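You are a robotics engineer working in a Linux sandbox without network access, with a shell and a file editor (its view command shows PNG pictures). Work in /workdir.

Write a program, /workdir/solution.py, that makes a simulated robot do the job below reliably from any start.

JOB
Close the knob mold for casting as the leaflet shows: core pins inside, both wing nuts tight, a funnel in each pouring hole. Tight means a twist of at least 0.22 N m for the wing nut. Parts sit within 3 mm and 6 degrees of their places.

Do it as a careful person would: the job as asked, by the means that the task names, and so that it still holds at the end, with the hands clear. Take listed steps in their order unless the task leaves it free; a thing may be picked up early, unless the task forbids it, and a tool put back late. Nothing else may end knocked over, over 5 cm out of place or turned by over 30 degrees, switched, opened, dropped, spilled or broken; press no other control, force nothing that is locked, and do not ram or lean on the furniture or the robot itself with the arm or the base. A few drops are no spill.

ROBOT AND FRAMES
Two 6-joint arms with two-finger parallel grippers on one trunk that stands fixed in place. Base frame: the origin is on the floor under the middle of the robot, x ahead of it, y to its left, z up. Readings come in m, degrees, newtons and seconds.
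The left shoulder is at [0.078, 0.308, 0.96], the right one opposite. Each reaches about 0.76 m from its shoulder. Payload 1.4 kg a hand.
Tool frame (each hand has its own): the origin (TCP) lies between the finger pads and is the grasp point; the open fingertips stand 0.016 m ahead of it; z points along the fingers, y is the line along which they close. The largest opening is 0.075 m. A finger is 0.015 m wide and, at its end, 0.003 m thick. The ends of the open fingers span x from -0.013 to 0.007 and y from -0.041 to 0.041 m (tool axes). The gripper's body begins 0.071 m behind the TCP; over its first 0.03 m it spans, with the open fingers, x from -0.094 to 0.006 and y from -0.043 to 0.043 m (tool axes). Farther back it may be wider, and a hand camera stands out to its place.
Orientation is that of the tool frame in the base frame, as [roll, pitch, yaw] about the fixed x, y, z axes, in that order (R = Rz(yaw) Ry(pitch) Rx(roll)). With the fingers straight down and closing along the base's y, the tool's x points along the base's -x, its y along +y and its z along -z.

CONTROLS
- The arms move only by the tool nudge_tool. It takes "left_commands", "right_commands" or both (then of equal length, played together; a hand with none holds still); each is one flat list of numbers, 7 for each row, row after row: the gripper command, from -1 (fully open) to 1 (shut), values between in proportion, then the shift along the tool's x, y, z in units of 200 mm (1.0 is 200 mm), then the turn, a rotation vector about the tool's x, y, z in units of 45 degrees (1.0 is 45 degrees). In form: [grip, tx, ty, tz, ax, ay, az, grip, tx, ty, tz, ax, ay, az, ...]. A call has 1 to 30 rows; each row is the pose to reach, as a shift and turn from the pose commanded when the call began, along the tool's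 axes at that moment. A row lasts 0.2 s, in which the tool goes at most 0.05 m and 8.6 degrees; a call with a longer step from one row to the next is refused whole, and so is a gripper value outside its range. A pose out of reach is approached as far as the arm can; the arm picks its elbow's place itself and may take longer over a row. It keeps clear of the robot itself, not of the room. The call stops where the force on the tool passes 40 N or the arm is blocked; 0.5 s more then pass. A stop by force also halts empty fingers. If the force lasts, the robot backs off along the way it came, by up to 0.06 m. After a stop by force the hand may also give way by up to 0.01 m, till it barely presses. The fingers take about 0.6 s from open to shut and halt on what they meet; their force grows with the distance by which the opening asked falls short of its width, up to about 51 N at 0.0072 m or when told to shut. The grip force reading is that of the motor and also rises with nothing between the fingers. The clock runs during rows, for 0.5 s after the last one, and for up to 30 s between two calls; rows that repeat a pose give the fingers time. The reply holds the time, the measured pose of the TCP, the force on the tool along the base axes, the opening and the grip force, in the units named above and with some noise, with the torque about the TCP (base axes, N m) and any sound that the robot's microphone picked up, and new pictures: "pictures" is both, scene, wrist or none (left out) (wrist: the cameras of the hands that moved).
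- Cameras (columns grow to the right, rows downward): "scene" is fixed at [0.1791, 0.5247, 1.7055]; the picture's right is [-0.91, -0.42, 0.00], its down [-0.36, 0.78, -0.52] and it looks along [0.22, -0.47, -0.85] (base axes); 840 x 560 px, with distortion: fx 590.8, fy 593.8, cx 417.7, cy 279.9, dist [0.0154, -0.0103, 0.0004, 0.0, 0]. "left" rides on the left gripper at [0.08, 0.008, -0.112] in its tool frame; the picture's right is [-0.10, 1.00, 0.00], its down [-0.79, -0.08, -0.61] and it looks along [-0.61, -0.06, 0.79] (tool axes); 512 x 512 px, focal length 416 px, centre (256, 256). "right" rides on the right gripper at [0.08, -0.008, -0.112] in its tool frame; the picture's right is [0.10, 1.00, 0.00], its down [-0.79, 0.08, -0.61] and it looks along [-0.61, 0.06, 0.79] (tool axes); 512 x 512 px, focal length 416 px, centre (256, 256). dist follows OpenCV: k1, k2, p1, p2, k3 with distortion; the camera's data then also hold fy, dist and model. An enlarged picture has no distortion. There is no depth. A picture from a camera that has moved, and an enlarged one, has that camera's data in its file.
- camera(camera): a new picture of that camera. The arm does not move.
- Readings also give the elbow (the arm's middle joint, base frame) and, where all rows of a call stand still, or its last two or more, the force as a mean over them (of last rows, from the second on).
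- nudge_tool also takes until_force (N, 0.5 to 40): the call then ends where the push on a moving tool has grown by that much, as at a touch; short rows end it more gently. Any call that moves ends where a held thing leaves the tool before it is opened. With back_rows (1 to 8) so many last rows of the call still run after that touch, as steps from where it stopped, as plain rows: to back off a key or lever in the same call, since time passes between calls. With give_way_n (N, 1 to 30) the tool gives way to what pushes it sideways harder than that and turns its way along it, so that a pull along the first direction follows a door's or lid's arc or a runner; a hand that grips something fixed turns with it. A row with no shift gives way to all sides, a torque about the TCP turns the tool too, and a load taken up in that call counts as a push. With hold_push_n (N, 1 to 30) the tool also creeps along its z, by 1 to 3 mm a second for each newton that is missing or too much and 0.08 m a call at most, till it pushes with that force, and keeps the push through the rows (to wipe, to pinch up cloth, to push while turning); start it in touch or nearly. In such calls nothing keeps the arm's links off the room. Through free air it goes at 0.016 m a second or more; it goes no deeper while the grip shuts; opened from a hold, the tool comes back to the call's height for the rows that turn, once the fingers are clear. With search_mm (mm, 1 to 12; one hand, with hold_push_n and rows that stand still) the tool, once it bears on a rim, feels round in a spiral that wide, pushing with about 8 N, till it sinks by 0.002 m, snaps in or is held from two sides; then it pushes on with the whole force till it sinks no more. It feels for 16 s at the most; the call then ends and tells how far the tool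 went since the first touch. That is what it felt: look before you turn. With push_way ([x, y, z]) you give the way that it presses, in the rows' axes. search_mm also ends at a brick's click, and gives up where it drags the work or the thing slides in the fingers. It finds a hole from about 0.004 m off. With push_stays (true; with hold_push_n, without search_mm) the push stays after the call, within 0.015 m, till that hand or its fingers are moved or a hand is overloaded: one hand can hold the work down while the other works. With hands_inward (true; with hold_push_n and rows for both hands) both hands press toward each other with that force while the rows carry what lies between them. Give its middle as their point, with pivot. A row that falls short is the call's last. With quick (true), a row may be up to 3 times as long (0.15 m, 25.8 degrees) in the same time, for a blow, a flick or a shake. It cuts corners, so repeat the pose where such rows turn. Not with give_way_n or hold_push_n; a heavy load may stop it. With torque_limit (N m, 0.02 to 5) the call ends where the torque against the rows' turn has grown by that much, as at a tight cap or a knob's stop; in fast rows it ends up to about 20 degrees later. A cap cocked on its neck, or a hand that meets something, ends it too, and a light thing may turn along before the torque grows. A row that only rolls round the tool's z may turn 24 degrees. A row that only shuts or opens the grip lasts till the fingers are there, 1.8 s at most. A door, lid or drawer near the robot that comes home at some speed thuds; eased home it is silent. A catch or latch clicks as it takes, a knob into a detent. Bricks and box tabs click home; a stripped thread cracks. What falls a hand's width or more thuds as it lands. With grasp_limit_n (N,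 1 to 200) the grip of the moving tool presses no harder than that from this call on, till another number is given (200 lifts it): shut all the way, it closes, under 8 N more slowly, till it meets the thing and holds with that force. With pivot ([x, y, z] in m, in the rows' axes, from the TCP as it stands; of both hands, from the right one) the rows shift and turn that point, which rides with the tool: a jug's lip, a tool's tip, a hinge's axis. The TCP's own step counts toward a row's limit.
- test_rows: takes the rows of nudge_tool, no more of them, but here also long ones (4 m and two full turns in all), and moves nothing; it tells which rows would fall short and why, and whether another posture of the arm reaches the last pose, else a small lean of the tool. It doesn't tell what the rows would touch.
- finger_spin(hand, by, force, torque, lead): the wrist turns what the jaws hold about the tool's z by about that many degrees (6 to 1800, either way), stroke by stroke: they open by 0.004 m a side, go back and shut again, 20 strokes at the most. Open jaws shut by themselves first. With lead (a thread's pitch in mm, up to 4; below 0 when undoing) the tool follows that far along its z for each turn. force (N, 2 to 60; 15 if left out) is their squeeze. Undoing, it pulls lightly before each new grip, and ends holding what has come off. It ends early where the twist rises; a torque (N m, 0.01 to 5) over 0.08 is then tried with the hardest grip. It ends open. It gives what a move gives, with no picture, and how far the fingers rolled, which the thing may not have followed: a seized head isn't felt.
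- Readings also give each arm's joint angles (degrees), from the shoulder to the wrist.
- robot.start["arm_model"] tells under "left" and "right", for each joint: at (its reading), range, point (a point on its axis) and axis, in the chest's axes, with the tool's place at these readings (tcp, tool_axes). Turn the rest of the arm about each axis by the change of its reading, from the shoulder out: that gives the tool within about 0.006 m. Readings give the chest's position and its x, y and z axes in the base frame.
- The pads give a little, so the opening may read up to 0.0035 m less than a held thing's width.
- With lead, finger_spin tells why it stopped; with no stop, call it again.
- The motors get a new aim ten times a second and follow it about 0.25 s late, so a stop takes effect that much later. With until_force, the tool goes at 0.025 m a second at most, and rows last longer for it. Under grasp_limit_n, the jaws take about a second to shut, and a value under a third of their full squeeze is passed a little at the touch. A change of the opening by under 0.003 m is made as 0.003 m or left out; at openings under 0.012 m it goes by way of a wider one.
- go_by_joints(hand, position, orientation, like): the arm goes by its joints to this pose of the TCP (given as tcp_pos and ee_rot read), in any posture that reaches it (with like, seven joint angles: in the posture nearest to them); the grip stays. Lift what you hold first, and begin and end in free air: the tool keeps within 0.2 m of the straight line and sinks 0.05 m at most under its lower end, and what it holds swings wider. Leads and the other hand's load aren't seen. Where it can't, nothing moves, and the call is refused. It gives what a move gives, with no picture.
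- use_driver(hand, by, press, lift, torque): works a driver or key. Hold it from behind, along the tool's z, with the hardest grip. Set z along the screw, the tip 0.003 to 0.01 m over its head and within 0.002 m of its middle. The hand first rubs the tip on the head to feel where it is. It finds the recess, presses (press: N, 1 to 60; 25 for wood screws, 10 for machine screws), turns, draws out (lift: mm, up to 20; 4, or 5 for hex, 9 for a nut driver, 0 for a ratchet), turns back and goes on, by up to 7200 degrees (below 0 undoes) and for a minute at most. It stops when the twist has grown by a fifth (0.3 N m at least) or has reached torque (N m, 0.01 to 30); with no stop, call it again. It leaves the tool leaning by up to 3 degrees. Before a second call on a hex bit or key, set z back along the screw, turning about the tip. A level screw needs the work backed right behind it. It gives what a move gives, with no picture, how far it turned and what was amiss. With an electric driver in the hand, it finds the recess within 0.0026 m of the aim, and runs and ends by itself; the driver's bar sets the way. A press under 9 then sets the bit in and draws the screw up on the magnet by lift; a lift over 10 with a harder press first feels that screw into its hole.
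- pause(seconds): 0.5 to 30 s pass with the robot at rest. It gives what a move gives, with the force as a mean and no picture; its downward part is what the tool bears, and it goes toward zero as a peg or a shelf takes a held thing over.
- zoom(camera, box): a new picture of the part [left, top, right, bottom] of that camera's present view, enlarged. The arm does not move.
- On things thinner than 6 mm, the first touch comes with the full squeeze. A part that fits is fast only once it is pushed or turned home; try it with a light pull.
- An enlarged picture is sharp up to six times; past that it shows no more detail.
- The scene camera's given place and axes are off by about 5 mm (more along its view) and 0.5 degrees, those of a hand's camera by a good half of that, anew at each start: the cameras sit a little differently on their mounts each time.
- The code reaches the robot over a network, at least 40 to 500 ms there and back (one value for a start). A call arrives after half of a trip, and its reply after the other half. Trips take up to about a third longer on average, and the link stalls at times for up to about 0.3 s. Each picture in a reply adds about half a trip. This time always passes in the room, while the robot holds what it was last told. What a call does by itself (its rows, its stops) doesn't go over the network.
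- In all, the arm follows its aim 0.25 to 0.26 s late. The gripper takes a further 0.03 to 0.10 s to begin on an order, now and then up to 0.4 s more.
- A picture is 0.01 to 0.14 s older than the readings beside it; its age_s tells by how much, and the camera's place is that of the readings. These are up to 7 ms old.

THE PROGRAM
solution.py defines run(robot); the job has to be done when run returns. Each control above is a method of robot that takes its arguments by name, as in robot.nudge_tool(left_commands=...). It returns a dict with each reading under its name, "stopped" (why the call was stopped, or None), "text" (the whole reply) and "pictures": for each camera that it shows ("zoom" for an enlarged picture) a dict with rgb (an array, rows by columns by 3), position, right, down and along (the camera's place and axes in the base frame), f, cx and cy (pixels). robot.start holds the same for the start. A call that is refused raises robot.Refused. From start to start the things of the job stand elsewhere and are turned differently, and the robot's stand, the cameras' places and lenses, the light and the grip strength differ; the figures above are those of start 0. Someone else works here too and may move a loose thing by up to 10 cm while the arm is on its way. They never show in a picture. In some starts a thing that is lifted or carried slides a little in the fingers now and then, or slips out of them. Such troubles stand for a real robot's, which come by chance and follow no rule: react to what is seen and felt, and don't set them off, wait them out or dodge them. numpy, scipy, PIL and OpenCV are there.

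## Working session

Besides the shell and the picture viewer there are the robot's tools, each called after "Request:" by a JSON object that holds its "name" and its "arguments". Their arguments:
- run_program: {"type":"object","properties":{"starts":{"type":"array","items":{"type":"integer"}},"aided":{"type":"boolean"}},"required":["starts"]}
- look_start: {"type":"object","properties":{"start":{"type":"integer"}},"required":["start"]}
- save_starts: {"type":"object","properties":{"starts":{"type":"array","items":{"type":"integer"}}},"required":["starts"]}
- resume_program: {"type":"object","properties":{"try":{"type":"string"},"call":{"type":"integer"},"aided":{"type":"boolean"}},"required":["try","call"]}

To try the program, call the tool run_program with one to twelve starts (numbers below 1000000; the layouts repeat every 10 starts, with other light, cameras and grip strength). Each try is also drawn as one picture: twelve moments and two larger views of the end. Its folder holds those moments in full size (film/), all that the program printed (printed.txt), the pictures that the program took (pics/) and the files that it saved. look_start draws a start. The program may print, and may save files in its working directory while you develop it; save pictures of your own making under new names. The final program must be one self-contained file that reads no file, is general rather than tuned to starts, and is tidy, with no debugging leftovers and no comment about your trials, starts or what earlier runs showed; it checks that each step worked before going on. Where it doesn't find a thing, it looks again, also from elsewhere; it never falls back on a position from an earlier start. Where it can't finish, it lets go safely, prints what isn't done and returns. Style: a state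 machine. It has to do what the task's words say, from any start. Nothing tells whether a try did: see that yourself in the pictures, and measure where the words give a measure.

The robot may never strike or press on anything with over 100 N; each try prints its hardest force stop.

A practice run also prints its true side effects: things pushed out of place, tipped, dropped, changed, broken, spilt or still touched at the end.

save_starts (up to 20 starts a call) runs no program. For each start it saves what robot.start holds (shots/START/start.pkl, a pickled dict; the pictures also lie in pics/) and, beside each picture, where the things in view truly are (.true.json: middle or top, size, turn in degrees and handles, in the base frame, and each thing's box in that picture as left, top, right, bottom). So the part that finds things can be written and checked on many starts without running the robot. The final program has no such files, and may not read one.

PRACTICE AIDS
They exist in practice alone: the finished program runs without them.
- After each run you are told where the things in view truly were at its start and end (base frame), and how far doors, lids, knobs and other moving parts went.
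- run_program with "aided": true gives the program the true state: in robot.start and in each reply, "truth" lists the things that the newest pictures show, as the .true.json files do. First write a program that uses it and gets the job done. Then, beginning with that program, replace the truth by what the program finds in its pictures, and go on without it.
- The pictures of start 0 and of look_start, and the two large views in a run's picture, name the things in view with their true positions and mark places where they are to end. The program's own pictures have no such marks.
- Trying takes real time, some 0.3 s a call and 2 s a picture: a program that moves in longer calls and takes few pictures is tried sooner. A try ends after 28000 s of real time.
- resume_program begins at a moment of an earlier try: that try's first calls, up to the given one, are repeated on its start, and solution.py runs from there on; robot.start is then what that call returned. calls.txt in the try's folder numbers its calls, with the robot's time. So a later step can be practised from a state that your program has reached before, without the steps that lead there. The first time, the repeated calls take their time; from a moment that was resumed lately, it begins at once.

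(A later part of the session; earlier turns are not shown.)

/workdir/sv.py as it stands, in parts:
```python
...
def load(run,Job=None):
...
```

```bash
cd /workdir/runs/056_start162/pics && python3 ../../../mont.py /tmp/m162.png 4 0.7 279_right.png 282_right.png 291_right.png 293_zoom.png 302_right.png 304_zoom.png 313_right.png 315_zoom.png 429_right.png 431_zoom.png 439_right.png 442_zoom.png; cd /workdir; cat src/i_plan.py; sed -n 140,320p src/n_bench.py
```

```text
# ---------------------------------------------------------------- choosing arm, grasp and way

def strain(arm, poses, opening, rise=25 * MM):
    """A cost for working at each pose of the tool and up to a rise above it, infinite where the arm can't."""
    room = np.minimum(arm.room(poses, opening), arm.chain.room(arm.joints(raised(poses, rise))) + 2 * DEG) / DEG
    lean = np.arccos(np.clip(-poses[..., 2, 2], -1, 1)) / DEG
    return np.where(room < 3, np.inf, np.maximum(14 - room, 0) ** 2 / 40 + (lean / 35) ** 2)


class Station:
    """A place where a part is taken up or let go: for each arm and grasp, the best pose of the tool and its cost."""

    def __init__(self, arms, relief, grasps, poses, costs=0.0, slack=0.0, rise=25 * MM):
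        tools = np.asarray(poses)[:, None] @ np.array([grasp.pose for grasp in grasps])
        level = (np.abs(tools[..., 2, 1]) < np.sin(30 * DEG)) & (tools[..., 2, 2] < -np.cos(66 * DEG))
        for i, grasp in enumerate(grasps):
            if grasp.rough:
                level[:, i] &= np.asarray(poses)[:, 2, :3] @ grasp.up > np.cos(30 * DEG)
        table = np.full((len(arms), *level.shape), np.inf)
        openings = np.array([grasp.opening for grasp in grasps])
        for opening in set(openings):
            asked = level & (openings == opening)
            table[:, asked] = [strain(arm, tools[asked], opening, rise) for arm in arms]
            asked = np.isfinite(table).any(0) & (openings == opening)
            table[:, asked] += relief.crowding(raised(tools[asked], slack), opening)
        table += np.reshape(costs, (-1, 1))
        self.costs, best = table.min(1), table.argmin(1)
        self.tools, self.parts = tools[best, np.arange(len(grasps))], np.asarray(poses)[best]


class Leg:
    """One carry: the arm, its grasp, and the part's pose at the end, which is either its seat or a stop on the mat."""

    def __init__(self, arm, grasp, end, final, cost):
        self.arm, self.grasp, self.end, self.final, self.cost = arm, grasp, end, final, cost
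        self.thing = self.start = None      # the part, and its pose at the outset as this grasp sees it


def free_spots(relief, kind, arms):
    """Places on the mat with room for the part: (pose of the spot, its cost), a few turns at each of a few places."""
    x, y, yaw = (a.ravel() for a in np.meshgrid(np.arange(-0.14, 0.14, 0.015), np.arange(-0.3, 0.31, 0.015),
                                                np.arange(12) * np.pi / 6))
    half = np.ptp(apply(kind.rests[0][0], kind.corners), axis=0)[:2] / 2
    footprint = np.array([(u, v, 0) for u in np.linspace(-1, 1, 13) * half[0] for v in np.linspace(-1, 1, 5) * half[1]])
    spots = np.tile(np.eye(4), (len(x), 1, 1))
    spots[:, :3, :3], spots[:, 0, 3], spots[:, 1, 3] = Rotation.from_euler('z', yaw).as_matrix(), x, y
    on_mat = (np.abs(footprint @ spots[:, :2, :3].transpose(0, 2, 1) + spots[:, None, :2, 3]) < (0.15, 0.32)).all((1, 2))
    spots, yaw = relief.board @ spots[on_mat], yaw[on_mat]
    gaps = relief.gaps(spots, footprint)
    clutter = cv2.GaussianBlur(np.clip(relief.height - MAT_Z, 0, 0.05), (0, 0), 18)[relief._cells(spots[:, :3, 3])]
    chosen = []
    for arm in arms:
        reach = np.linalg.norm(spots[:, :2, 3] - arm.chain.foot[:2], axis=1)
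        cost = np.where(gaps[:, 1] < -MM, np.inf, 300 * clutter + (gaps[:, 2] < -MM) + ((reach - 0.39) / 0.08) ** 2)
        for angle in set(yaw):
            left = np.where(yaw == angle, cost, np.inf)
            for _ in range(3):
                best = left.argmin()
                if np.isfinite(left[best]):
                    chosen.append((spots[best], min(0.3 * left[best], 3.0)))
                left[np.linalg.norm(spots[:, :2, 3] - spots[best, :2, 3], axis=1) < 0.09] = np.inf
    return chosen


def plan_carry(arms, relief, kind, grasps, outset, goal, direct):
    """The first leg of the cheapest way to a station, by way of the mat where need be or where it may not be direct.

    outset is the cost of beginning with each arm and grasp."""
    extra = np.array([grasp.cost for grasp in grasps])
    options = [(goal.costs + (0 if direct else np.inf), goal, True)]
    if (outset + extra + options[0][0]).min() > 9:
        stops = []
        for spot, spot_cost in free_spots(relief, kind, arms):
            for rest, puts in kind.rests:
                take = Station(arms, relief, grasps, kind.equals(spot @ rest))
                poses, costs = zip(*((T, 3 * off) for put, off in puts for T in kind.equals(spot @ put)))
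                stops.append((take, take if len(puts) == 1 else Station(arms, relief, grasps, poses, costs), spot_cost + 6))
        for _ in range(3):
            onward = np.min([goal.costs, *(costs for costs, _, _ in options)], axis=0)
            options[1:] = [(put.costs + cost + (take.costs + extra + onward).min(), put, False)
                           for take, put, cost in stops]
    costs, station, final = min(options, key=lambda option: (outset + extra + option[0]).min())
    total = outset + extra + costs
    best = np.unravel_index(total.argmin(), total.shape)
    if not np.isfinite(total[best]):
        return None
    return Leg(arms[best[0]], grasps[best[1]], station.parts[best], final, float(total[best]))


def plan_push(arms, around, relief, thing):
    """An arm, and its poses before and after a push with shut fingers that leaves a thing easier to take; or None.

    The relief around the thing is without it."""
    kind, start = thing.kind, raised(thing.pose, around.lift(thing))
    middle, corners = apply(start, kind.middle), apply(start, kind.corners)
    outline = np.vstack([kind.corners, kind.shape.edges[::3, :3]])
    extra = np.array([grasp.cost for grasp in kind.grasps])

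    def prospect(step):
        stray = (20 if kind.small else 3) * DEG
        ends = [shift(*(middle + step)) @ turn(EZ, yaw) @ shift(*-middle) @ start for yaw in (-stray, 0, stray)]
        far = min(norm((middle + step - arm.chain.foot)[:2]) for arm in arms)
        return np.mean([min((Station(arms, around, kind.grasps, kind.equals(T)).costs + extra).min(), 30 + 200 * abs(far - 0.39))
                        for T in ends])

    def stances(arm, spot):
        axis = np.cross(unit((middle - arm.chain.foot) * (1, 1, 0)), EZ)
        return np.array([shift(*spot) @ shift(z=lean / 12 * MM) @ turn(axis, lean * DEG) @ tool_turn(yaw) @ shift(z=-15 * MM)
                         for lean in range(0, 49, 8) for yaw in range(0, 360, 15)])

    def borne(way, length):
        """Whether the thing's middle is still over what it rests on, a little past the end of a push."""
        line = middle + (length + 6 * MM) * way + np.outer(np.linspace(-1, 1, 60), np.cross(EZ, way)) * span
        return around.top(line).max() > bottom - 4 * MM

    bottom, span = corners[:, 2].min(), 0.4 * np.ptp(kind.corners[:, 0])
    if kind.small:
        angles, lengths = np.arange(0, 360, 15) * DEG, (0.025, 0.05, 0.08)
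    else:
        angles, lengths = heading(start[:3, 0]) + np.arange(4) * np.pi / 2, (0.013, 0.019, 0.025, 0.05)
    best, outlook = (np.inf, None), prospect(np.zeros(3))
    for angle, length in product(angles, lengths):
        way = np.array([np.cos(angle), np.sin(angle), 0])
        path = np.array([shift(*(way * s)) @ start for s in np.arange(5 * MM, length + 0.01, 5 * MM)])
        end = middle + length * way
        inside = (np.abs(apply(inv(around.board), end)[:2]) < (0.2, 0.36)).all() and end[0] > STAND_X + 0.07
        if not inside or around.gaps(path, outline)[:, 0].min() < -3 * MM or not (kind.small or borne(way, length)):
            continue
        touch = middle - ((middle - corners) @ way).max() * way
        touch[2] = bottom + 2.5 * MM if kind.small else max(around.at(touch - 8 * MM * way, 1) + 2.5 * MM, bottom - 3.5 * MM)
        ways = []
        for arm, spare in product(arms, np.arange(8, 29, 5) * MM):
            firsts, lasts = stances(arm, touch - spare * way), stances(arm, touch + (length - spare + 4 * MM) * way)
            costs = np.maximum(strain(arm, firsts, 0.0), strain(arm, lasts, 0.0))
            stages = (firsts, relief), (raised(firsts, 0.02), relief), ((firsts + lasts) / 2, around), (lasts, around)
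            for poses, room in stages:
                costs[costs < np.inf] += 0.3 * room.crowding(poses[costs < np.inf], 0.0)
            ways.append((costs.min() + 70 * spare, (arm, firsts[costs.argmin()], lasts[costs.argmin()])))
        cost, push = min(ways, key=lambda option: option[0])
        if cost < best[0] and (after := prospect(length * way)) < max(outlook + 2, 30):
            best = min(best, (cost + 20 * length + after, push), key=lambda option: option[0])
    return best[1]

    def __init__(self, robot):
        super().__init__(robot)
        self.grasped = []       # arm and pose of the tool for each grasp so far; they aren't liked a second time
        self.lost_at = None     # where a thing that is missing was last seen
        self.doubted = False    # whether a mishap may have shifted something on the mold

    def lose(self, thing):
        self.things.remove(thing)
        self.lost_at = thing.middle()

    # -- planning

    def relief_ahead(self, thing, kinds):
        """The relief without a thing, as it will be once the parts of some kinds are in their seats."""
        return self.relief(thing, more=[Thing(kind, self.base.pose @ seat) for kind in kinds for seat in self.free_seats(kind)])

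    def source(self, thing, relief):
        """The station at which a resting thing is taken up. A grasp that was tried before costs more."""
        station = Station(self.arms, relief, thing.kind.grasps, thing.kind.equals(raised(thing.pose, relief.lift(thing))))
        if not thing.kind.small and self.on_mold(thing.middle()):       # the shut fingers must not catch the part beneath
            for costs, tools in zip(station.costs, station.tools):
                costs[np.isinf(relief.crowding(tools, thing.kind.grasps[0].width))] = np.inf
        if thing.kind is NUT and np.ptp(relief.top(thing.corners(3 * MM))) > 6 * MM:        # a wing may be too low to catch
            station.costs += [20 * (grasp.width > 0.03) for grasp in NUT.grasps]
        for arm, T in self.grasped:
            tools = station.tools[self.arms.index(arm)]
            alike = np.linalg.norm(tools[:, :3, :3] - T[:3, :3], axis=(1, 2)) < 0.25
            station.costs[self.arms.index(arm)] += 2 * (alike & (np.linalg.norm(tools[:, :3, 3] - T[:3, 3], axis=1) < 0.015))
        return station

    def toil(self, thing, relief):
        """The cost of the best way to take a thing up."""
        return (self.source(thing, relief).costs + [grasp.cost for grasp in thing.kind.grasps]).min()

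    def goal(self, kind, relief, grasps, slack=0.0):
        """The station at which a kind of part is let go in one of its seats."""
        poses = [self.base.pose @ seat @ twin for seat in self.free_seats(kind) for twin in (PIN if kind is NUT else kind).twins]
        slack += {PLATE: 12, PIN: -1}.get(kind, 4) * MM
        station = Station(self.arms, relief, grasps, poses, slack=slack, rise=kind.entry + 20 * MM)
        station.costs[:, [not grasp.final for grasp in grasps]] = np.inf
        return station

    def plan_taking(self, things):
        """The first leg for the handiest of some resting things, or None."""
        options = []
        for thing in things:
            now, later = self.relief(thing), self.relief_ahead(thing, PARTS[:PARTS.index(thing.kind)])
            source, goal = self.source(thing, now), self.goal(thing.kind, later, thing.kind.grasps)
            costs = source.costs + [grasp.cost for grasp in thing.kind.grasps]
            if np.isfinite(costs.min()):
                options.append((min((costs + goal.costs).min(), costs.min() + 20), thing, now.lift(thing), later, source, goal))
        for _, thing, lift, relief, source, goal in sorted(options, key=lambda option: option[0]):
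            kind = thing.kind
            leg = plan_carry(self.arms, relief, kind, kind.grasps, source.costs, goal, kind is self.due())
            if leg:
                note('plan', kind.name, leg.arm.hand, leg.cost, leg.final, 'w', leg.grasp.width, 'lean put', 180 - tilt(leg.end @ leg.grasp.pose) / DEG, 'part tilt', tilt(leg.end) / DEG)
                leg.thing = thing
                leg.start = raised(source.parts[self.arms.index(leg.arm), kind.grasps.index(leg.grasp)], -lift)
                return leg
        return None

    def plan_onward(self, leg):
        """A leg toward the seat for a thing as it truly sits in the fingers, or None."""
        (thing, hold), relief = leg.arm.load, self.relief()
        grasps = [*thing.kind.grasps, Grasp(inv(hold), leg.grasp.width, leg.grasp.opening, 0, leg.final, leg.grasp.up)]
        outset = np.full((2, len(grasps)), np.inf)
        outset[self.arms.index(leg.arm), -1] = 0
        return plan_carry(self.arms, relief, thing.kind, grasps, outset, self.goal(thing.kind, relief, grasps, 1.5 * MM), True)

    # -- taking up and letting go

    def approach(self, leg):
        """Go over a thing and look at it. Returns where to close the fingers, or None if the plan no longer fits."""
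        arm, thing, pose, kind = leg.arm, leg.thing, leg.start, leg.thing.kind
        arm.grip = 1 - 2 * leg.grasp.opening / 0.075
        self.travel(arm, raised(pose @ leg.grasp.pose, 0.05))
        if not self.spot(arm, thing, 0.02):
            self.lose(thing)
            raise Setback(f'the {kind.name} is not where it was')
        now = min(kind.equals(thing.pose), key=lambda P: norm(gap(P, pose)[3:]))
        if kind.round and abs(thing.pose[2, 2]) > 0.9:
            now = upright(kind, pose, thing.pose)
        change = gap(now @ shift(*kind.middle), pose @ shift(*kind.middle))
        note('approach', change, 'lean', 180 - tilt(now @ leg.grasp.pose) / DEG)
        if norm(change[:2]) > 12 * MM or norm(change[3:]) > 10 * DEG or arm.room(now @ leg.grasp.pose) < DEG:
            return None
        thing.pose = now if kind.round else min(thing.pose @ kind.twins, key=lambda P: norm(gap(P, now)[3:]))
        return now @ leg.grasp.pose

    def straddle(self, leg, T):
        """Bring the open fingers round a thing. A low grasp is surest with the tips touching down."""
        arm, relief = leg.arm, self.relief(leg.thing)
        over = relief.gaps(raised(T, relief.lift(leg.thing))[None], gripper_points(leg.grasp.opening))[0, 0]
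        low = over < (7 if leg.thing.kind is NUT and leg.grasp.width > 0.03 else 3) * MM
        T = raised(T, min(2 * MM - over, 0)) if low else T
        arm.glide(raised(T, 0.03))
        arm.reach(raised(T, 7 * MM * low), 1.5 * MM)
        if low:
            arm.glide(raised(T, -2 * MM), 4 * MM, free=False)
        miss = gap(arm.pose(), T)
        note('straddle', low, miss, arm.value('ft_force').tolist())
        if norm(miss[:2]) > 4.5 * MM or abs(miss[2]) > (6.5 if low else 4.5) * MM:
            raise Setback(f'the fingers did not get to the {leg.thing.kind.name}')

    def take(self, leg, T):
        """Pinch a thing and lift it. A small one that is caught in some other way is kept, in a rough grasp."""
        arm, thing = leg.arm, leg.thing
        self.grasped.append((arm, T))
        self.straddle(leg, T)
        arm.set_opening(0)
        note('closed', arm.opening(), arm.value('finger_force'), gap(arm.pose(), T))
        if not leg.grasp.holds(arm.opening()):
            alone = np.isfinite(self.relief(thing).crowding(raised(arm.pose(), 3 * MM)[None], round(arm.opening(), 3)))
            if not (thing.kind.small and arm.opening() > 5 * MM and alone):
                arm.set_opening(max(leg.grasp.opening, arm.opening() + 6 * MM))
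                raise Setback(f'the fingers missed the {thing.kind.name}')
            note('ODD grasp')
            opening = max(leg.grasp.opening, round(arm.opening(), 3) + 8 * MM)
            leg.grasp, leg.final = Grasp(leg.grasp.pose, arm.opening(), opening, up=thing.pose[2, :3]), False
            tips = apply(arm.pose(), gripper_points(opening))[:, 2].min()
            thing.pose = raised(thing.pose, min(tips - 4 * MM - apply(thing.pose, thing.kind.corners)[:, 2].min(), 0))
        hold = inv(arm.pose()) @ thing.pose
        hold[1, 3] -= (inv(arm.pose()) @ T)[1, 3]
        arm.load = thing, hold
        arm.aim_gain[:] = 0.8
        arm.glide(raised(arm.pose(), 0.05))
        thing.pose = arm.pose() @ hold
        if leg.grasp.rough:
            return
        view = self.screen(arm.picture(thing.corners(8 * MM)))
        seen = self.spot_load(arm, view, True)
        trace('load', view, [(thing.shape, thing.pose)])
        if not seen:
            raise Setback(f'the {thing.kind.name} sits oddly in the fingers')

    def release(self, arm, opening):
        thing, hold = arm.load
        thing.pose, thing.shape, arm.load = arm.pose() @ hold, thing.kind.shape, None
        arm.play([arm.read()], free=False)
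        arm.set_opening(opening)
        if arm.opening() < opening - 3 * MM:        # the fingertips are in a hollow, and would lift the part round it
            arm.set_opening(arm.opening() - 2 * MM)
        arm.aim_gain[:] = 0.8
        arm.glide(raised(arm.pose(), 0.045))

    def put_down(self, leg, planned):
        """Set the held thing on the mat, to be taken up anew. Where it has slid in the fingers and the arm
        can't make up for that, the tool keeps to its planned pose."""
        arm = leg.arm
        (thing, hold), relief = arm.load, self.relief()
        floor, exact = apply(leg.end, thing.kind.corners)[:, 2].min(), leg.end @ inv(hold)
        for share in np.linspace(0, 1, 5):
            T = moved(exact, share * gap(planned, exact))
            T = raised(T, floor - apply(T @ hold, thing.kind.corners)[:, 2].min())
            if np.isfinite(strain(arm, T, leg.grasp.opening) + relief.crowding(raised(T, 3 * MM)[None], leg.grasp.opening)):
                break
        self.travel(arm, raised(T, 0.03))
        arm.glide(raised(T, 0.008))
        arm.glide(raised(T, -0.004), 4 * MM, free=False)
        note('relay', share, gap(arm.pose(), T), arm.value('ft_force').tolist())
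        self.release(arm, leg.grasp.opening)
        if tilt(thing.pose) < 40 * DEG:
            thing.pose = frame(levelled(thing.pose)[:3, :3], (*thing.pose[:2, 3], floor))
        if not self.spot(arm, thing, 0.02):
            self.lose(thing)

    def put_back(self, leg):
        """Set the held thing down where it was taken up."""
        self.put_down(Leg(leg.arm, leg.grasp, leg.start, False, 0), self.grasped[-1][1])

    def reconsider(self, thing):
        """Look at a thing from near by. Tells whether it lies otherwise than was thought."""
        before, arm = apply(thing.pose, thing.kind.corners), self.overlook(thing.middle(), self.relief(), 0.26)
        if arm and not self.spot(arm, thing, 0.02):
            self.lose(thing)
            return True
        return np.abs(apply(thing.pose, thing.kind.corners) - before).max() > 4 * MM

    def push(self, thing):
        """Shove a thing that can't be taken where it lies. Tells whether there was a way to do so."""
```

View /tmp/m162.png

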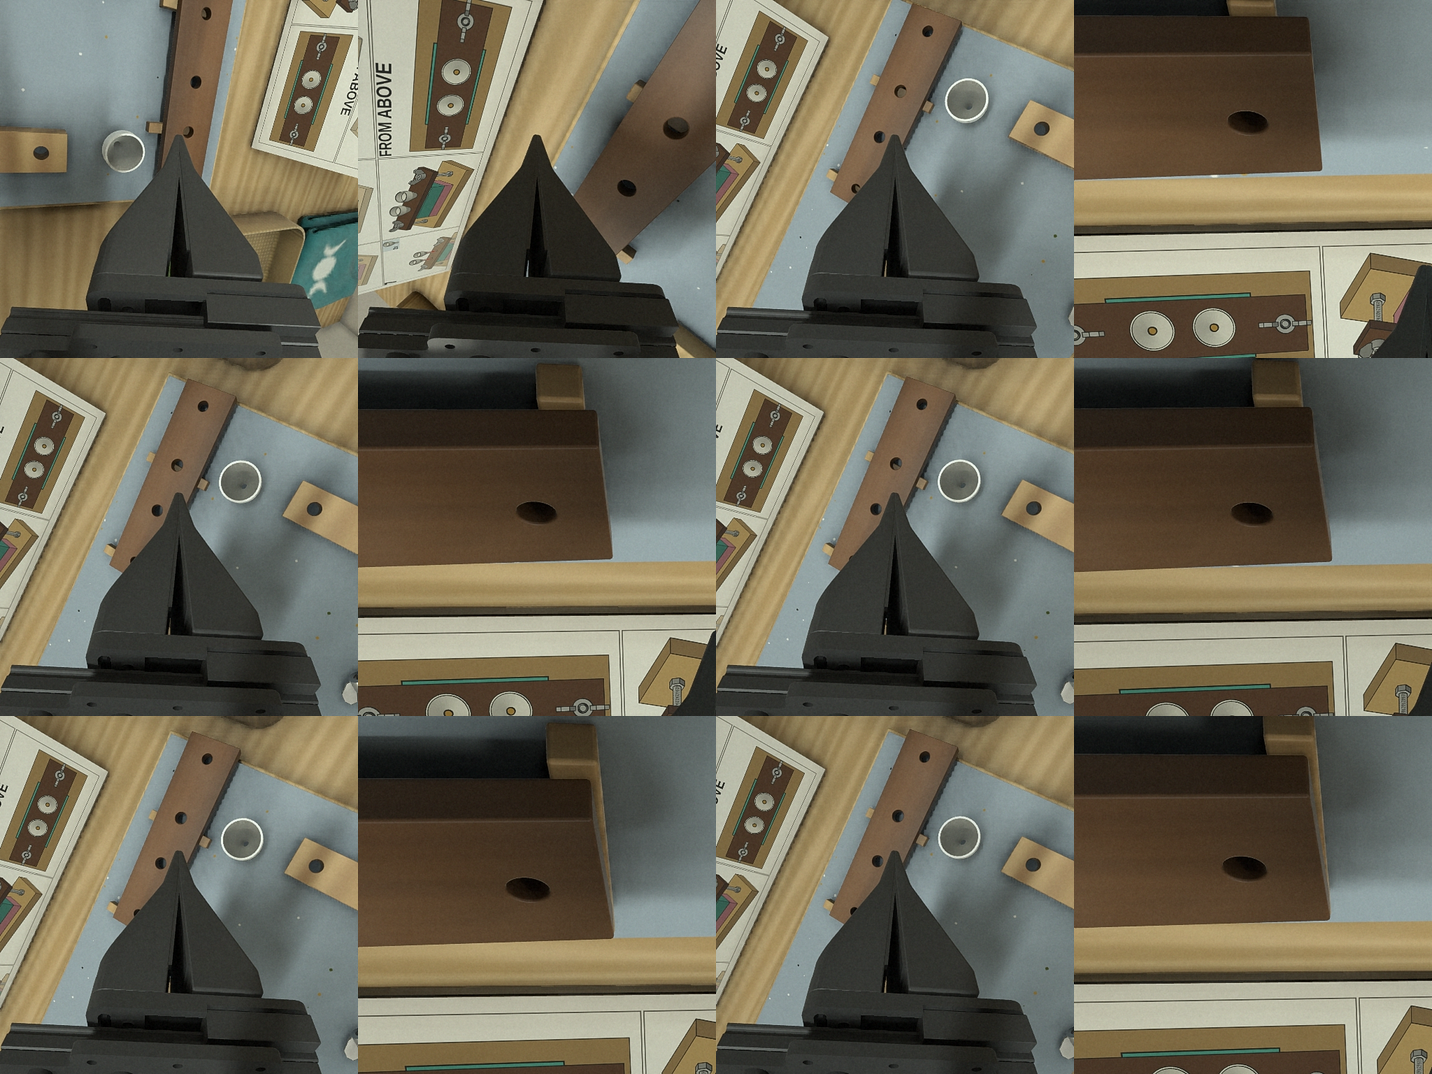

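```bash
cd /workdir; for d in runs/05[0-5]_start1[0-5]2 runs/04*_start*2; do [ -f $d/printed.txt ] || continue; echo == $d; grep -iE 'plan clamp|push |leaflet' $d/printed.txt | cut -c1-150 | head -6; done 2>/dev/null | head -70; cat src/h_room.py
```

```text
== runs/050_start102
== runs/051_start112
== runs/052_start122
== runs/053_start122
== runs/053_start132
== runs/055_start142
== runs/055_start152
== runs/044_start62
== runs/046_start72
== runs/047_start82
== runs/049_start92


# ---------------------------------------------------------------- what stands on the table

class Thing:
    def __init__(self, kind, pose):
        self.kind, self.pose, self.shape = kind, pose, kind.shape
        self.seat = None        # its pose on the base, once it is put in

    def middle(self):
        return apply(self.pose, self.kind.middle)

    def corners(self, margin=0.0):
        """The corners of a box around the thing."""
        low, high = self.kind.corners.min(0) - margin, self.kind.corners.max(0) + margin
        return apply(self.pose, list(product(*zip(low, high))))


class Relief:
    """How high things stand over each spot of the table."""

    CELL, ORIGIN, SIZE = 2 * MM, np.array([-0.1, -0.9]), (560, 920)

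    def __init__(self, things, board):
        self.board = board
        self.height = np.full(self.SIZE, TABLE_Z, np.float32)
        self.spots = np.stack(np.mgrid[:self.SIZE[0], :self.SIZE[1]], -1) * self.CELL + self.ORIGIN
        ahead, across = np.moveaxis((self.spots - board[:2, 3]) @ board[:2, :2], -1, 0)
        across = np.abs(across)
        self.height[across > np.where(ahead > -0.02, 0.365, 0.42)] = TABLE_Z + 0.08      # whatever stands beside the board
        self.height[across > 0.64] = 2.0                    # the table may end at a wall
        self.height[self.spots[..., 0] < STAND_X] = STAND_Z + 5 * MM
        for thing in things:
            for hull in thing.kind.shape.hulls:
                self._raise(hull, thing.pose)
        self.grown = [cv2.dilate(self.height, cv2.getStructuringElement(cv2.MORPH_ELLIPSE, (size, size)))
                      for size in (3, 7, 15)]

    def floor(self, height):
        """Take every spot to be filled up to a height."""
        self.grown = [np.maximum(grown, np.float32(height)) for grown in self.grown]

    def _cells(self, points):
        return tuple(np.clip((points[..., k] - float(self.ORIGIN[k])) / self.CELL + 0.5, 0, self.SIZE[k] - 1)
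                     .astype(np.int32) for k in range(2))

    def _raise(self, hull, T):
        i, j = self._cells(apply(T, hull.corners))
        window = np.s_[i.min():i.max() + 1, j.min():j.max() + 1]
        normals = hull.planes[:, :3] @ T[:3, :3].T
        up = np.where(np.abs(normals[:, 2]) < 1e-6, 1e-6, normals[:, 2])
        bound = (normals @ T[:3, 3] - hull.planes[:, 3] + 0.3 * MM - self.spots[window] @ normals[:, :2].T) / up
        top, bottom = bound[..., up > 0].min(-1), bound[..., up < 0].max(-1)
        self.height[window] = np.where(top >= bottom, np.maximum(self.height[window], top), self.height[window])

    def top(self, points):
        return self.height[self._cells(np.asarray(points))]

    def at(self, points, level=0):
        return self.grown[level][self._cells(np.asarray(points))]

    def under(self, view, pixel):
        """The spot that lies just under what a pixel shows."""
        points = view.on_level(pixel, np.arange(0.85, TABLE_Z, -2 * MM)[:, None])
        floor = self.top(points)
        first = np.argmax(points[:, 2] < floor + 10 * MM)
        return np.r_[points[first, :2], floor[first]]

    def lift(self, thing):
        """How far a thing has to be raised to rest on the relief, as far as an error of measurement can explain."""
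        points = apply(thing.pose, np.vstack([thing.kind.corners, thing.kind.shape.edges[:, :3]]))
        gaps = points[:, 2] - self.top(points)
        gaps = gaps[gaps > -7 * MM]
        return float(np.clip(-gaps.min(), -6 * MM, 7 * MM)) if len(gaps) else 0.0

    def fall(self, points, way, most):
        """How far points can move along a downward way, or have to go back, to rest on the relief; None if over most."""
        steps = np.arange(-most, most, 0.5 * MM)
        places = points + steps[:, None, None] * way
        sunk = (places[..., 2] < cv2.erode(self.height, np.ones((3, 3), np.uint8))[self._cells(places)]).any(1)
        return steps[sunk.argmax()] if sunk.any() and not sunk[0] else None

    def gaps(self, poses, points, margins=0.0):
        """For each pose, the least height of its points over the relief, grown by 2, 6 and 14 mm."""
        gaps = np.zeros((len(poses), 3))
        points = np.c_[points, np.ones(len(points))].astype(np.float32)
        for first in range(0, len(poses), 200):
            world = points @ np.asarray(poses[first:first + 200], np.float32)[:, :3].transpose(0, 2, 1)
            i, j = self._cells(world)
            cells, bottom = i * self.SIZE[1] + j, world[..., 2] - np.float32(margins)
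            for level, grown in enumerate(self.grown):
                gaps[first:first + 200, level] = (bottom - grown.take(cells)).min(1)
        return gaps

    def crowding(self, poses, opening):
        """A cost for each pose of the hand, infinite where it would touch something."""
        points = gripper_points(opening)
        far = np.linalg.norm(points - (0, 0, 0.015), axis=1) - opening / 2
        margins = 0.04 * np.maximum(far, 0)
        gaps = np.zeros((len(poses), 3))
        for some in (np.s_[::23], np.s_[::1]):
            free = gaps[:, 0] >= 0
            gaps[free] = self.gaps(poses[free], points[some], margins[some])
        return np.where(gaps[:, 0] < 0, np.inf, 3.0 * (gaps[:, 1] < 0) + 0.7 * (gaps[:, 2] < 0))
```

Request:
{"name": "save_starts", "arguments": {"starts": [162]}}

```text
shots/162: start.pkl, pics/000_scene.true.json, pics/000_right.true.json, pics/000_left.true.json
```

```bash
cd /workdir && cat lgs.sh; ls runs/055_start142; for d in runs/055_start142 runs/055_start152 runs/053_start132 runs/052_start122 runs/051_start112; do echo == $d; grep -ihE 'plan clamp|push |leaflet|SETBACK' $d/*.txt $d/*.log 2>/dev/null | cut -c1-150 | head -8; done; cat shots/162/pics/000_scene.true.json | python3 -c "
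import json,sys
for t in json.load(sys.stdin) if True else []:
    print({k:v for k,v in t.items() if k!='box'})
" | cut -c1-200; grep -n -A28 'def survey' src/l_find.py; grep -n -B2 -A22 'def place_board' src/*.py | cut -c1-170
```

```text
#!/bin/bash
# logs of the last batch: lgs.sh grep-pattern [width]
n=$(ls /workdir/runs | tail -1 | cut -c1-3); for d in /workdir/runs/${n}_*; do echo "== $(basename $d)"; grep -E "$1" $d/log.txt | cut -c1-${2:-200}; done
calls.txt
film
film.png
log.txt
pics
printed.txt
solution.py
state_c1034.pkl
state_c1042.pkl
state_c126.pkl
state_c164.pkl
state_c189.pkl
state_c218.pkl
state_c228.pkl
state_c230.pkl
state_c261.pkl
state_c314.pkl
state_c320.pkl
state_c335.pkl
state_c351.pkl
state_c405.pkl
state_c429.pkl
state_c444.pkl
state_c459.pkl
state_c490.pkl
state_c514.pkl
state_c532.pkl
state_c545.pkl
state_c548.pkl
state_c557.pkl
state_c560.pkl
state_c709.pkl
state_c717.pkl
state_c964.pkl
state_c98.pkl
state_c993.pkl
state_start.pkl
t0057_001_search.jpg
t0058_002_examine.jpg
t0060_003_search.jpg
t0061_004_examine.jpg
t0066_005_search.jpg
t0067_006_examine.jpg
t0068_007_examine.jpg
t0071_008_examine.jpg
t0076_009_search.jpg
t0077_010_examine.jpg
t0082_011_search.jpg
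t0086_012_search.jpg
t0087_013_examine.jpg
t0088_014_examine.jpg
t0092_015_search.jpg
t0093_016_examine.jpg
t0094_017_examine.jpg
t0096_018_search.jpg
t0097_019_examine.jpg
t0098_020_examine.jpg
t0103_021_spot.jpg
t0108_022_load.jpg
t0112_023_look.jpg
t0115_024_look.jpg
t0117_025_look.jpg
t0124_026_placed.jpg
t0126_027_placed.jpg
t0128_028_spot.jpg
t0135_029_load.jpg
t0139_030_look.jpg
t0142_031_look.jpg
t0145_032_look.jpg
t0148_033_look.jpg
t0151_034_look.jpg
t0154_035_look.jpg
t0157_036_look.jpg
t0164_037_placed.jpg
t0166_038_spot.jpg
t0172_039_load.jpg
t0176_040_look.jpg
t0179_041_look.jpg
t0182_042_look.jpg
t0189_043_placed.jpg
t0191_044_spot.jpg
t0199_045_load.jpg
t0202_046_look.jpg
t0205_047_look.jpg
t0207_048_look.jpg
t0209_049_look.jpg
t0216_050_placed.jpg
t0218_051_placed.jpg
t0222_052_spot.jpg
t0230_053_search.jpg
t0232_054_spot.jpg
t0238_055_load.jpg
t0241_056_look.jpg
t0244_057_look.jpg
t0246_058_look.jpg
t0248_059_look.jpg
t0257_060_placed.jpg
t0259_061_placed.jpg
t0261_062_placed.jpg
t0263_063_spot.jpg
t0268_064_load.jpg
t0271_065_look.jpg
t0274_066_look.jpg
t0276_067_look.jpg
t0278_068_look.jpg
t0280_069_look.jpg
t0282_070_look.jpg
t0284_071_look.jpg
t0286_072_look.jpg
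t0288_073_look.jpg
t0290_074_look.jpg
t0292_075_look.jpg
t0294_076_look.jpg
t0296_077_look.jpg
t0298_078_look.jpg
t0300_079_look.jpg
t0302_080_look.jpg
t0304_081_look.jpg
t0312_082_placed.jpg
t0314_083_placed.jpg
t0318_084_placed.jpg
t0320_085_placed.jpg
t0323_086_spot.jpg
t0335_087_spot.jpg
t0338_088_spot.jpg
t0344_089_load.jpg
t0351_090_spot.jpg
t0353_091_spot.jpg
t0359_092_load.jpg
t0364_093_look.jpg
t0365_094_stud.jpg
t0368_095_look.jpg
t0371_096_look.jpg
t0374_097_look.jpg
t0377_098_look.jpg
t0380_099_look.jpg
t0383_100_look.jpg
t0386_101_look.jpg
t0389_102_look.jpg
t0392_103_look.jpg
t0395_104_look.jpg
t0398_105_look.jpg
t0405_106_placed.jpg
t0408_107_nut.jpg
t0429_108_nut.jpg
t0433_109_spot.jpg
t0444_110_spot.jpg
t0446_111_spot.jpg
t0452_112_load.jpg
t0459_113_spot.jpg
t0461_114_spot.jpg
t0469_115_load.jpg
t0473_116_look.jpg
t0474_117_stud.jpg
t0477_118_look.jpg
t0480_119_look.jpg
t0483_120_look.jpg
t0490_121_placed.jpg
t0493_122_nut.jpg
t0514_123_nut.jpg
t0517_124_nut.jpg
t0532_125_nut.jpg
t0536_126_nut.jpg
t0545_127_nut.jpg
t0548_128_nut.jpg
t0551_129_nut.jpg
t0557_130_nut.jpg
t0560_131_nut.jpg
t0563_132_nut.jpg
t0569_133_nut.jpg
t0572_134_nut.jpg
t0579_135_nut.jpg
t0582_136_nut.jpg
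t0590_137_nut.jpg
t0593_138_nut.jpg
t0600_139_nut.jpg
t0603_140_nut.jpg
t0610_141_nut.jpg
t0613_142_nut.jpg
t0619_143_nut.jpg
t0622_144_nut.jpg
t0639_145_nut.jpg
t0642_146_nut.jpg
t0678_147_nut.jpg
t0681_148_nut.jpg
t0700_149_nut.jpg
t0703_150_nut.jpg
t0706_151_nut.jpg
t0714_152_nut.jpg
t0717_153_nut.jpg
t0720_154_nut.jpg
t0757_155_nut.jpg
t0760_156_nut.jpg
t0778_157_nut.jpg
t0781_158_nut.jpg
t0797_159_nut.jpg
t0800_160_nut.jpg
t0847_161_nut.jpg
t0850_162_nut.jpg
t0866_163_nut.jpg
t0869_164_nut.jpg
t0885_165_nut.jpg
t0888_166_nut.jpg
t0905_167_nut.jpg
t0908_168_nut.jpg
t0927_169_nut.jpg
t0930_170_nut.jpg
t0947_171_nut.jpg
t0950_172_nut.jpg
t0964_173_nut.jpg
t0967_174_spot.jpg
t0973_175_load.jpg
t0977_176_look.jpg
t0980_177_look.jpg
t0983_178_look.jpg
t0986_179_look.jpg
t0993_180_placed.jpg
t0996_181_spot.jpg
t1002_182_load.jpg
t1006_183_look.jpg
t1009_184_look.jpg
t1012_185_look.jpg
t1015_186_look.jpg
t1018_187_look.jpg
t1021_188_look.jpg
t1024_189_look.jpg
t1027_190_look.jpg
t1034_191_placed.jpg
t1039_192_placed.jpg
t1042_193_placed.jpg
tape.pkl
== runs/055_start142
[55 169s] leaflet 0.262 0.224 -0.05 -3
[221 530s] push clamp plate right [637.0, -114.0, 761.0] [-23. 0.2 0. 0. 0. 0. ] 32
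[230 539s] plan clamp plate right 6.65 True w 0.05 lean put 36.6 part tilt 0.131
[261 603s] SETBACK INSERT the clamp plate does not sit right
[261 603s] plan clamp plate left 2.46 True w 0.05 lean put 19.9 part tilt 1.57
[709 1559s] SETBACK TIGHTEN the fingers did not get round a wing nut
== runs/055_start152
[56 160s] leaflet 0.217 0.222 -0.07 -3
[396 1000s] SETBACK SEARCH a core pin is not to be found
[529 1351s] SETBACK SEARCH a core pin is not to be found
[597 1489s] push clamp plate right [634.0, -118.0, 759.0] [-17. 0.3 0. 0. 0. 0. ] 32
[605 1497s] plan clamp plate right 8.27 True w 0.05 lean put 36.6 part tilt 0.143
[662 1640s] SETBACK TAKE the wing nut sits oddly in the fingers
[663 1642s] SETBACK RECOVER the wing nut slipped out of the fingers
== runs/053_start132
[57 172s] leaflet 0.244 0.224 -0.05 -3
[249 561s] push clamp plate right [637.0, -114.0, 762.0] [-23. 0.2 0. 0. 0. 0. ] 32
[258 572s] plan clamp plate right 8.23 True w 0.05 lean put 36.6 part tilt 0.213
[574 1276s] SETBACK TIGHTEN the fingers did not get round a wing nut
== runs/052_start122
[56 172s] leaflet 0.23 0.222 -0.06 -3
[210 488s] push clamp plate right [635.0, -115.0, 762.0] [-17. 0.1 0. 0. 0. 0. ] 32
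[218 499s] plan clamp plate right 8.82 True w 0.05 lean put 36.7 part tilt 0.151
[231 523s] SETBACK INSERT the mold is not where it was
[248 562s] plan clamp plate right 10.3 True w 0.05 lean put 36.5 part tilt 0.285
[257 588s] SETBACK TAKE the fingers did not get to the clamp plate
[258 590s] plan clamp plate right 12 True w 0.05 lean put 36.5 part tilt 0.285
[265 602s] SETBACK TAKE the fingers did not get to the clamp plate
== runs/051_start112
[54 146s] leaflet 0.21 0.222 -0.06 -3
60:    def survey(self):
61-        """Look over the board: where it lies, where the leaflet stands and where the large parts are."""
62-        views, relief = [], self.relief()
63-        relief.floor(0.84)
64-        for x, y in ((-1, -3), (1, -3), (1, -1), (-1, -1), (-1, 1), (1, 1), (1, 3), (-1, 3)):
65-            arm = self.overlook(apply(self.board.pose, (0.09 * x, 0.09 * y, 0)), relief)
66-            if arm:
67-                views.append(self.screen(arm.picture()))
68-        fit = fit_pose(views, BOARD.shape, self.board.pose, spread((10, 10, 1), (0.2, 0.2, 2)), 12 * MM)
69-        if fit.support > 0.4:
70-            self.place_board(fit.pose)
71-        self.find_leaflet(views)
72-        self.find_blocks(views)
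73-
74-    def find_leaflet(self, views):
75-        """The leaflet's lower edge is the line at which the table's colour gives way to pale paper."""
76-        table = self.board.pose @ shift(z=TABLE_Z - MAT_Z)
77-        grid = np.stack(np.mgrid[0.12:0.32:0.002, -0.4:0.4:0.005, :1], -1)[:, :, 0]
78-        points, steps = apply(table, grid), []
79-        for view in views:
80-            colour = cv2.cvtColor(view.sample(view.project(points)), cv2.COLOR_RGB2HSV)[..., 1]
81-            seen = view.shows(points.reshape(-1, 3)).reshape(colour.shape) & (grid[..., 0] > 0.168)
82-            steps.append(np.where(seen & np.roll(seen, 4, 0), np.roll(colour, 4, 0) - colour, 0))
83-        step = np.sum(steps, 0) / np.maximum(np.count_nonzero(steps, 0), 1)
84-        x, y, yaw = np.mgrid[0.176:0.27:0.002, -0.15:0.151:0.01, -12:12.1:1].reshape(3, -1, 1)
85-        along = np.linspace(-0.21, 0.21, 43)
86-        merit = ndimage.map_coordinates(step, [(x + 0.004 - along * np.sin(yaw * DEG) - 0.12) / 0.002,
87-                                               (y + along * np.cos(yaw * DEG) + 0.4) / 0.005], order=1).mean(1)
88-        best = merit.argmax()
src/k_cell.py-107-        return fit.pose if fit and fit.support > 0.72 and fit.count > 200 else None
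src/k_cell.py-108-
src/k_cell.py:109:    def place_board(self, T, known=True):
src/k_cell.py-110-        """Note where the board lies; till it is measured, the leaflet is taken to lean right behind it.
src/k_cell.py-111-        The arms park beside the board, or straight ahead as long as its place is a guess."""
src/k_cell.py-112-        self.board.pose = frame(rot(EZ * wrap(heading(T[:3, 0]), np.pi)), (*T[:2, 3], MAT_Z))
src/k_cell.py-113-        self.leaflet.pose = self.board.pose @ shift(0.18, 0, TABLE_Z - MAT_Z)
src/k_cell.py-114-        for arm, other in zip(self.arms, self.arms[::-1]):
src/k_cell.py-115-            foot = arm.chain.foot
src/k_cell.py-116-            out = unit((0.19, np.clip(T[1, 3] + 0.54 * arm.side - foot[1], -0.15, 0.15) * known, 0))
src/k_cell.py-117-            arm.berth = shift(*(foot[:2] + 0.23 * out[:2]), 0.97) @ tool_turn(heading(out) / DEG)
src/k_cell.py-118-            other.fence = arm.berth[1, 3] - 0.19 * arm.side
src/k_cell.py-119-
src/k_cell.py-120-    def find_base(self, x, y):
src/k_cell.py-121-        """Look for the base around a spot of the table."""
src/k_cell.py-122-        relief = self.relief()
src/k_cell.py-123-        relief.floor(0.88)
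src/k_cell.py-124-        arm = self.overlook(np.array([x, y, MAT_Z]), relief, 0.37)
src/k_cell.py-125-        if arm is None:
src/k_cell.py-126-            return False
src/k_cell.py-127-        view = arm.picture()
src/k_cell.py-128-        starts = [shift(x + dx, y + dy, MAT_Z) @ turn(EZ, yaw * DEG)
src/k_cell.py-129-                  for dx, dy in product(np.arange(-0.14, 0.15, 0.07), repeat=2) for yaw in range(0, 180, 8)]
src/k_cell.py-130-        T = self.sight_base(view, starts, 0.045)
src/k_cell.py-131-        if T is None:Traceback (most recent call last):
  File "<string>", line 4, in <module>
    print({k:v for k,v in t.items() if k!='box'})
                          ^^^^^^^
AttributeError: 'str' object has no attribute 'items'
```

```bash
cd /workdir && cat src/e_kinds.py
```

```text
# ---------------------------------------------------------------- how each kind of part is held and how it rests

class Grasp:
    """The tool's pose in a part's frame, the part's width there, and how far to open for it.

    Only a final grasp may take the part to its seat. In a rough one the part turns as it likes; that needs a
    given direction of the part to point up."""

    def __init__(self, pose, width, opening, cost=0.0, final=True, up=None):
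        self.pose, self.width, self.opening, self.cost, self.final = pose, width, opening, cost, final
        self.rough, self.up = up is not None, up

    def holds(self, opening):
        return (4 * MM if self.rough else self.width - 4.5 * MM) < opening < self.opening - 3 * MM


class Kind:
    """A kind of part: its shape, the turns that leave it unchanged, its grasps and its ways of resting."""

    def __init__(self, name, shape, twins):
        self.name, self.shape = name, shape
        self.twins = np.array([turn(EZ, 2 * np.pi * i / twins) for i in range(twins)])
        self.round = twins > 2
        self.corners = shape.corners()
        self.middle = (self.corners.min(0) + self.corners.max(0)) / 2
        self.small = np.ptp(self.corners, axis=0).max() < 0.06
        self.grasps, self.rests, self.seats, self.entry = [], [], [], 0.0
        self.proof, self.hues, self.saturations, self.postures = 0.75, (0, 360), (0, 1), [(0, 0)]

    def _offer(self, grasp, spare=2.0):
        points = apply(grasp.pose, gripper_points(grasp.opening))
        if min(hull.distance(points).min() for hull in self.shape.hulls) > spare * MM:
            self.grasps.append(grasp)

    def pinched(self, closing, height, width, depths, pitches, final=56):
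        """Add grasps that close along an axis at a height, with the fingertips so deep past that point.

        Those pitched by more than final degrees only serve to move the part elsewhere."""
        down = frame(np.column_stack([np.cross(closing, -EZ), closing, -EZ]), (0, 0, height * MM))
        for depth, pitch, (spare, cost) in product(depths, pitches, ((14, 0), (7, 3))):
            pose = down @ turn(EY, -pitch * DEG) @ shift(z=(depth - 14.5) * MM)
            self._offer(Grasp(pose, width * MM, (width + spare) * MM, cost + 0.25 * (max(depths) - depth),
                              abs(pitch) <= final))
        return self

    def clasped(self, width, floors, offsets, overlap, slanted=(27, 35, 42, 49)):
        """Add grasps across a block, with the lowest fingertip at a floor and both so far below its top.

        Slanted, rolled and skewed ones reach farther, but the block may turn in them."""
        square = product([0], range(-30, 21, 10), (0, -6, 6, -12, 12))
        skewed = product((0, -8, 8, -16, 16), slanted, (0, -6, 6, -12, 12))
        for (yaw, pitch, roll), (rank, floor), x in product([*square, *skewed], enumerate(floors), offsets):
            opening = min(width + (13 + 0.5 * abs(yaw) if roll else 20), 75)
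            open_tips, shut_tips = (np.array([[(u, side * half, 15) for u in (-6, 6)] for side in (-1, 1)]) * MM
                                    for half in (opening / 2 + 3, width / 2))
            pose = turn(EZ, yaw * DEG) @ turn(EX, roll * DEG) @ tool_turn(0, pitch) @ shift(z=-7 * MM)
            pose = shift(x * MM, 0, (floor - 0.42 * abs(roll)) * MM - apply(pose, open_tips)[..., 2].min()) @ pose
            if yaw * roll >= 0 and apply(pose, shut_tips)[..., 2].min(1).max() < self.corners[:, 2].max() - overlap * MM:
                cost = 1.5 * rank + (abs(roll) + 0.7 * abs(yaw)) / 4 + 3 * abs(x) / max(offsets)
                self._offer(Grasp(pose, width * MM, opening * MM, cost, abs(yaw) < 10 and pitch < 40), 3.5)
        return self

    def scooped(self, slant, height, yaws=range(0, 360, 15), tips=2.5, core=None):
        """Add rough grasps for the part lying at a slant, aimed at a height on its axis, with the fingertips so far
        over the floor. At yaw 0 they close across that axis. They span the whole part, or only a core of some width."""
        rest = self.flattest(self.grounded(slant))
        aim = apply(rest, (0, 0, height * MM)) * (1, 1, 0)
        for yaw, pitch in product(yaws, (-20, 0, 20, 30, 35, 40, 45)):
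            width = core * MM if core else 2 * np.abs((apply(rest, self.corners) - aim) @ tool_turn(yaw + 90)[:3, 1]).max()
            pose = shift(*aim) @ shift(z=(tips + abs(pitch) / 15) * MM) @ tool_turn(yaw + 90, pitch) @ shift(z=-14.5 * MM)
            self._offer(Grasp(inv(rest) @ pose, width, 0.008 * np.ceil(width / 0.008 + 1), 5, False, rest[2, :3]), 1.5)
        return self

    def flattest(self, T):
        """The pose of a lying part that is free to roll, rolled so that the axis it is pinched along is level."""
        if not self.small or not 25 * DEG < tilt(T) < 155 * DEG:
            return T
        side, axis = unit(np.cross(EZ, T[:3, 2])), T[:3, 2]
        pinched = frame(np.column_stack([np.cross(side, axis), side, axis]), T[:3, 3])
        return pinched if self.round else pinched @ turn(EZ, np.pi / 2)

    def equals(self, T):
        """All the poses that a part at T could be taken to have."""
        flat = self.flattest(T)
        if self.round:
            return flat @ (self.twins if flat is T else self.twins[::12])
        roll = abs(T[2, 0] - flat[2, 0])
        return np.vstack([P @ self.twins for P in [flat] * int(roll < np.sin(30 * DEG)) + [T] * int(roll > np.sin(6 * DEG))])

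    def grounded(self, slant, roll=0.0):
        """The pose of the part, slanted about the x axis, with its lowest point on the origin's level."""
        T = turn(EX, slant * DEG) @ turn(EZ, roll)
        middle = apply(T, self.middle)
        return shift(-middle[0], -middle[1], -apply(T, self.corners)[:, 2].min()) @ T

    def rests_at(self, angle, put=None):
        """Add a way of resting, and the slants at which the part may be let go to end that way."""
        self.rests.append((self.grounded(angle), [(self.grounded(a), abs(a - angle) * DEG) for a in put or (angle,)]))
        return self

    def looks(self, hues, saturations):
        self.hues, self.saturations = hues, saturations

    def lies(self, postures, proof):
        """Note the slants and rolls at which the part may be found, and how much of its lines must be seen to believe in it."""
        self.postures, self.proof = postures, proof

    def tinted(self, rgb):
        """Which pixels have the part's colour."""
        hue, saturation, value = cv2.split(cv2.cvtColor(rgb / np.float32(255), cv2.COLOR_RGB2HSV))
        return ((hue - self.hues[0]) % 360 <= self.hues[1] - self.hues[0]) & (value > 0.12) \
            & (saturation >= self.saturations[0]) & (saturation <= self.saturations[1])

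    def lying(self, spot):
        """Poses, finely enough spaced for a search, in which the part may lie on a spot."""
        poses = []
        for slant, roll in self.postures:
            span = 360 if slant % 180 else 1 if self.round else 180
            poses += [shift(*spot) @ turn(EZ, yaw * DEG) @ self.grounded(slant, roll * DEG)
                      for yaw in range(0, span, 12 if self.small else 4)]
        return poses

    def tumbled(self, spot):
        """Poses of all sorts, for a small part that leans on something at a spot."""
        poses = []
        for slant in np.linspace(0, 180, 10):
            rolls = 1 if self.round else max(1, round(8 * np.sin(slant * DEG)))
            for roll, yaw in product(np.arange(rolls) * np.pi / rolls, np.arange(18) * np.pi / 9):
                poses.append(shift(*spot) @ turn(EZ, yaw) @ self.grounded(slant, roll))
        return poses

    def goes_to(self, offsets, height, entry):
        """Note the part's places on the base, and how far above them it meets what guides it."""
        self.seats, self.entry = [shift(x * MM, 0, height * MM) for x in offsets], entry * MM
        return self


PINK = Kind('pink mold half', pink_shape(), 2).clasped(56, [7, 11], (0, -22, 22, -43, 43, -48, 48), 7).rests_at(0)
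TEAL = Kind('teal mold half', teal_shape(), 2).clasped(56, [6, 12], (0, -22, 22, -43, 43, -48, 48), 8).rests_at(0)
PLATE = Kind('clamp plate', plate_shape(), 2).clasped(50, [-4, 1], (0, -25, 25, -50, 50), 6.3, (27, 35)).rests_at(0)
PIN = Kind('core pin', pin_shape(), 24).pinched(EY, 23.5, 12, [2, 0.5], range(-120, 121, 5)).scooped(90, 15)
PIN.pinched(EY, 4, 8, [4], range(130, 231, 5), final=-1).rests_at(90, (90, 110))        # by the stem, if on its head
FUNNEL = Kind('funnel', funnel_shape(), 24).pinched(EY, 39, 34, [10], range(-120, 121, 5)).scooped(70, 22.5)
FUNNEL.pinched(EY, 6, 10, [4], range(130, 231, 5), final=-1).rests_at(70, (70, 100))    # by the spout, if on its rim
NUT = Kind('wing nut', nut_shape(), 2).pinched(EY, 6, 17, [4, 1], range(-30, 41, 5))
NUT.pinched(EY, 6, 17, [4], (*range(-130, -30, 10), *range(50, 131, 10)), final=-1)
NUT.pinched(EX, 17.5, 45, [5, 2], (*range(0, 90, 5), *range(90, 270, 10), *range(270, 360, 5)), final=-1)
NUT.pinched(EX, 14, 45, [3, 1], (*range(70, 131, 5), *range(-130, -69, 5)), final=-1)
NUT.scooped(90, 16, (-15, 15, 165, 195)).scooped(117, 16, (-15, 15, 165, 195))
NUT.scooped(90, 5.4, (90, 270), 10.5, 11).scooped(90, 5.4, (90, 270), 6, 11).scooped(117, 5.4, (90, 270), 8, 17)
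NUT.rests_at(117, (90, 117)).rests_at(0, (0, 15, -15, 30, -30))
PINK.goes_to([0], POCKET_FLOOR, 4.2)
PIN.goes_to([-CAVITY_X, CAVITY_X], 22.8, 10.4)
TEAL.goes_to([0], 38.7, 5.4)
PLATE.goes_to([0], 66.7, STUD_TOP - 66.7)
NUT.goes_to([-STUD_X, STUD_X], 84.0, STUD_TOP - 84.0)
FUNNEL.goes_to([-CAVITY_X, CAVITY_X], 59.8, 17.0)
PINK.looks((-65, 8), (0.08, 0.55))
TEAL.looks((150, 195), (0.28, 1))
PLATE.looks((-15, 32), (0.18, 0.7))
PIN.lies([(0, 0), (90, 0), (180, 0)], 0.79)
NUT.lies([(0, 0), (90, -18), (90, 18), (117, 0)], 0.66)
FUNNEL.lies([(0, 0), (70, 0), (180, 0)], 0.66)
PARTS = [PINK, PIN, TEAL, PLATE, NUT, FUNNEL]      # in the leaflet's order
BASE = Kind('clamp base', base_shape(), 2)
BOARD = Kind('board', board_shape(), 1)
LEAFLET = Kind('leaflet', leaflet_shape(), 1)
```

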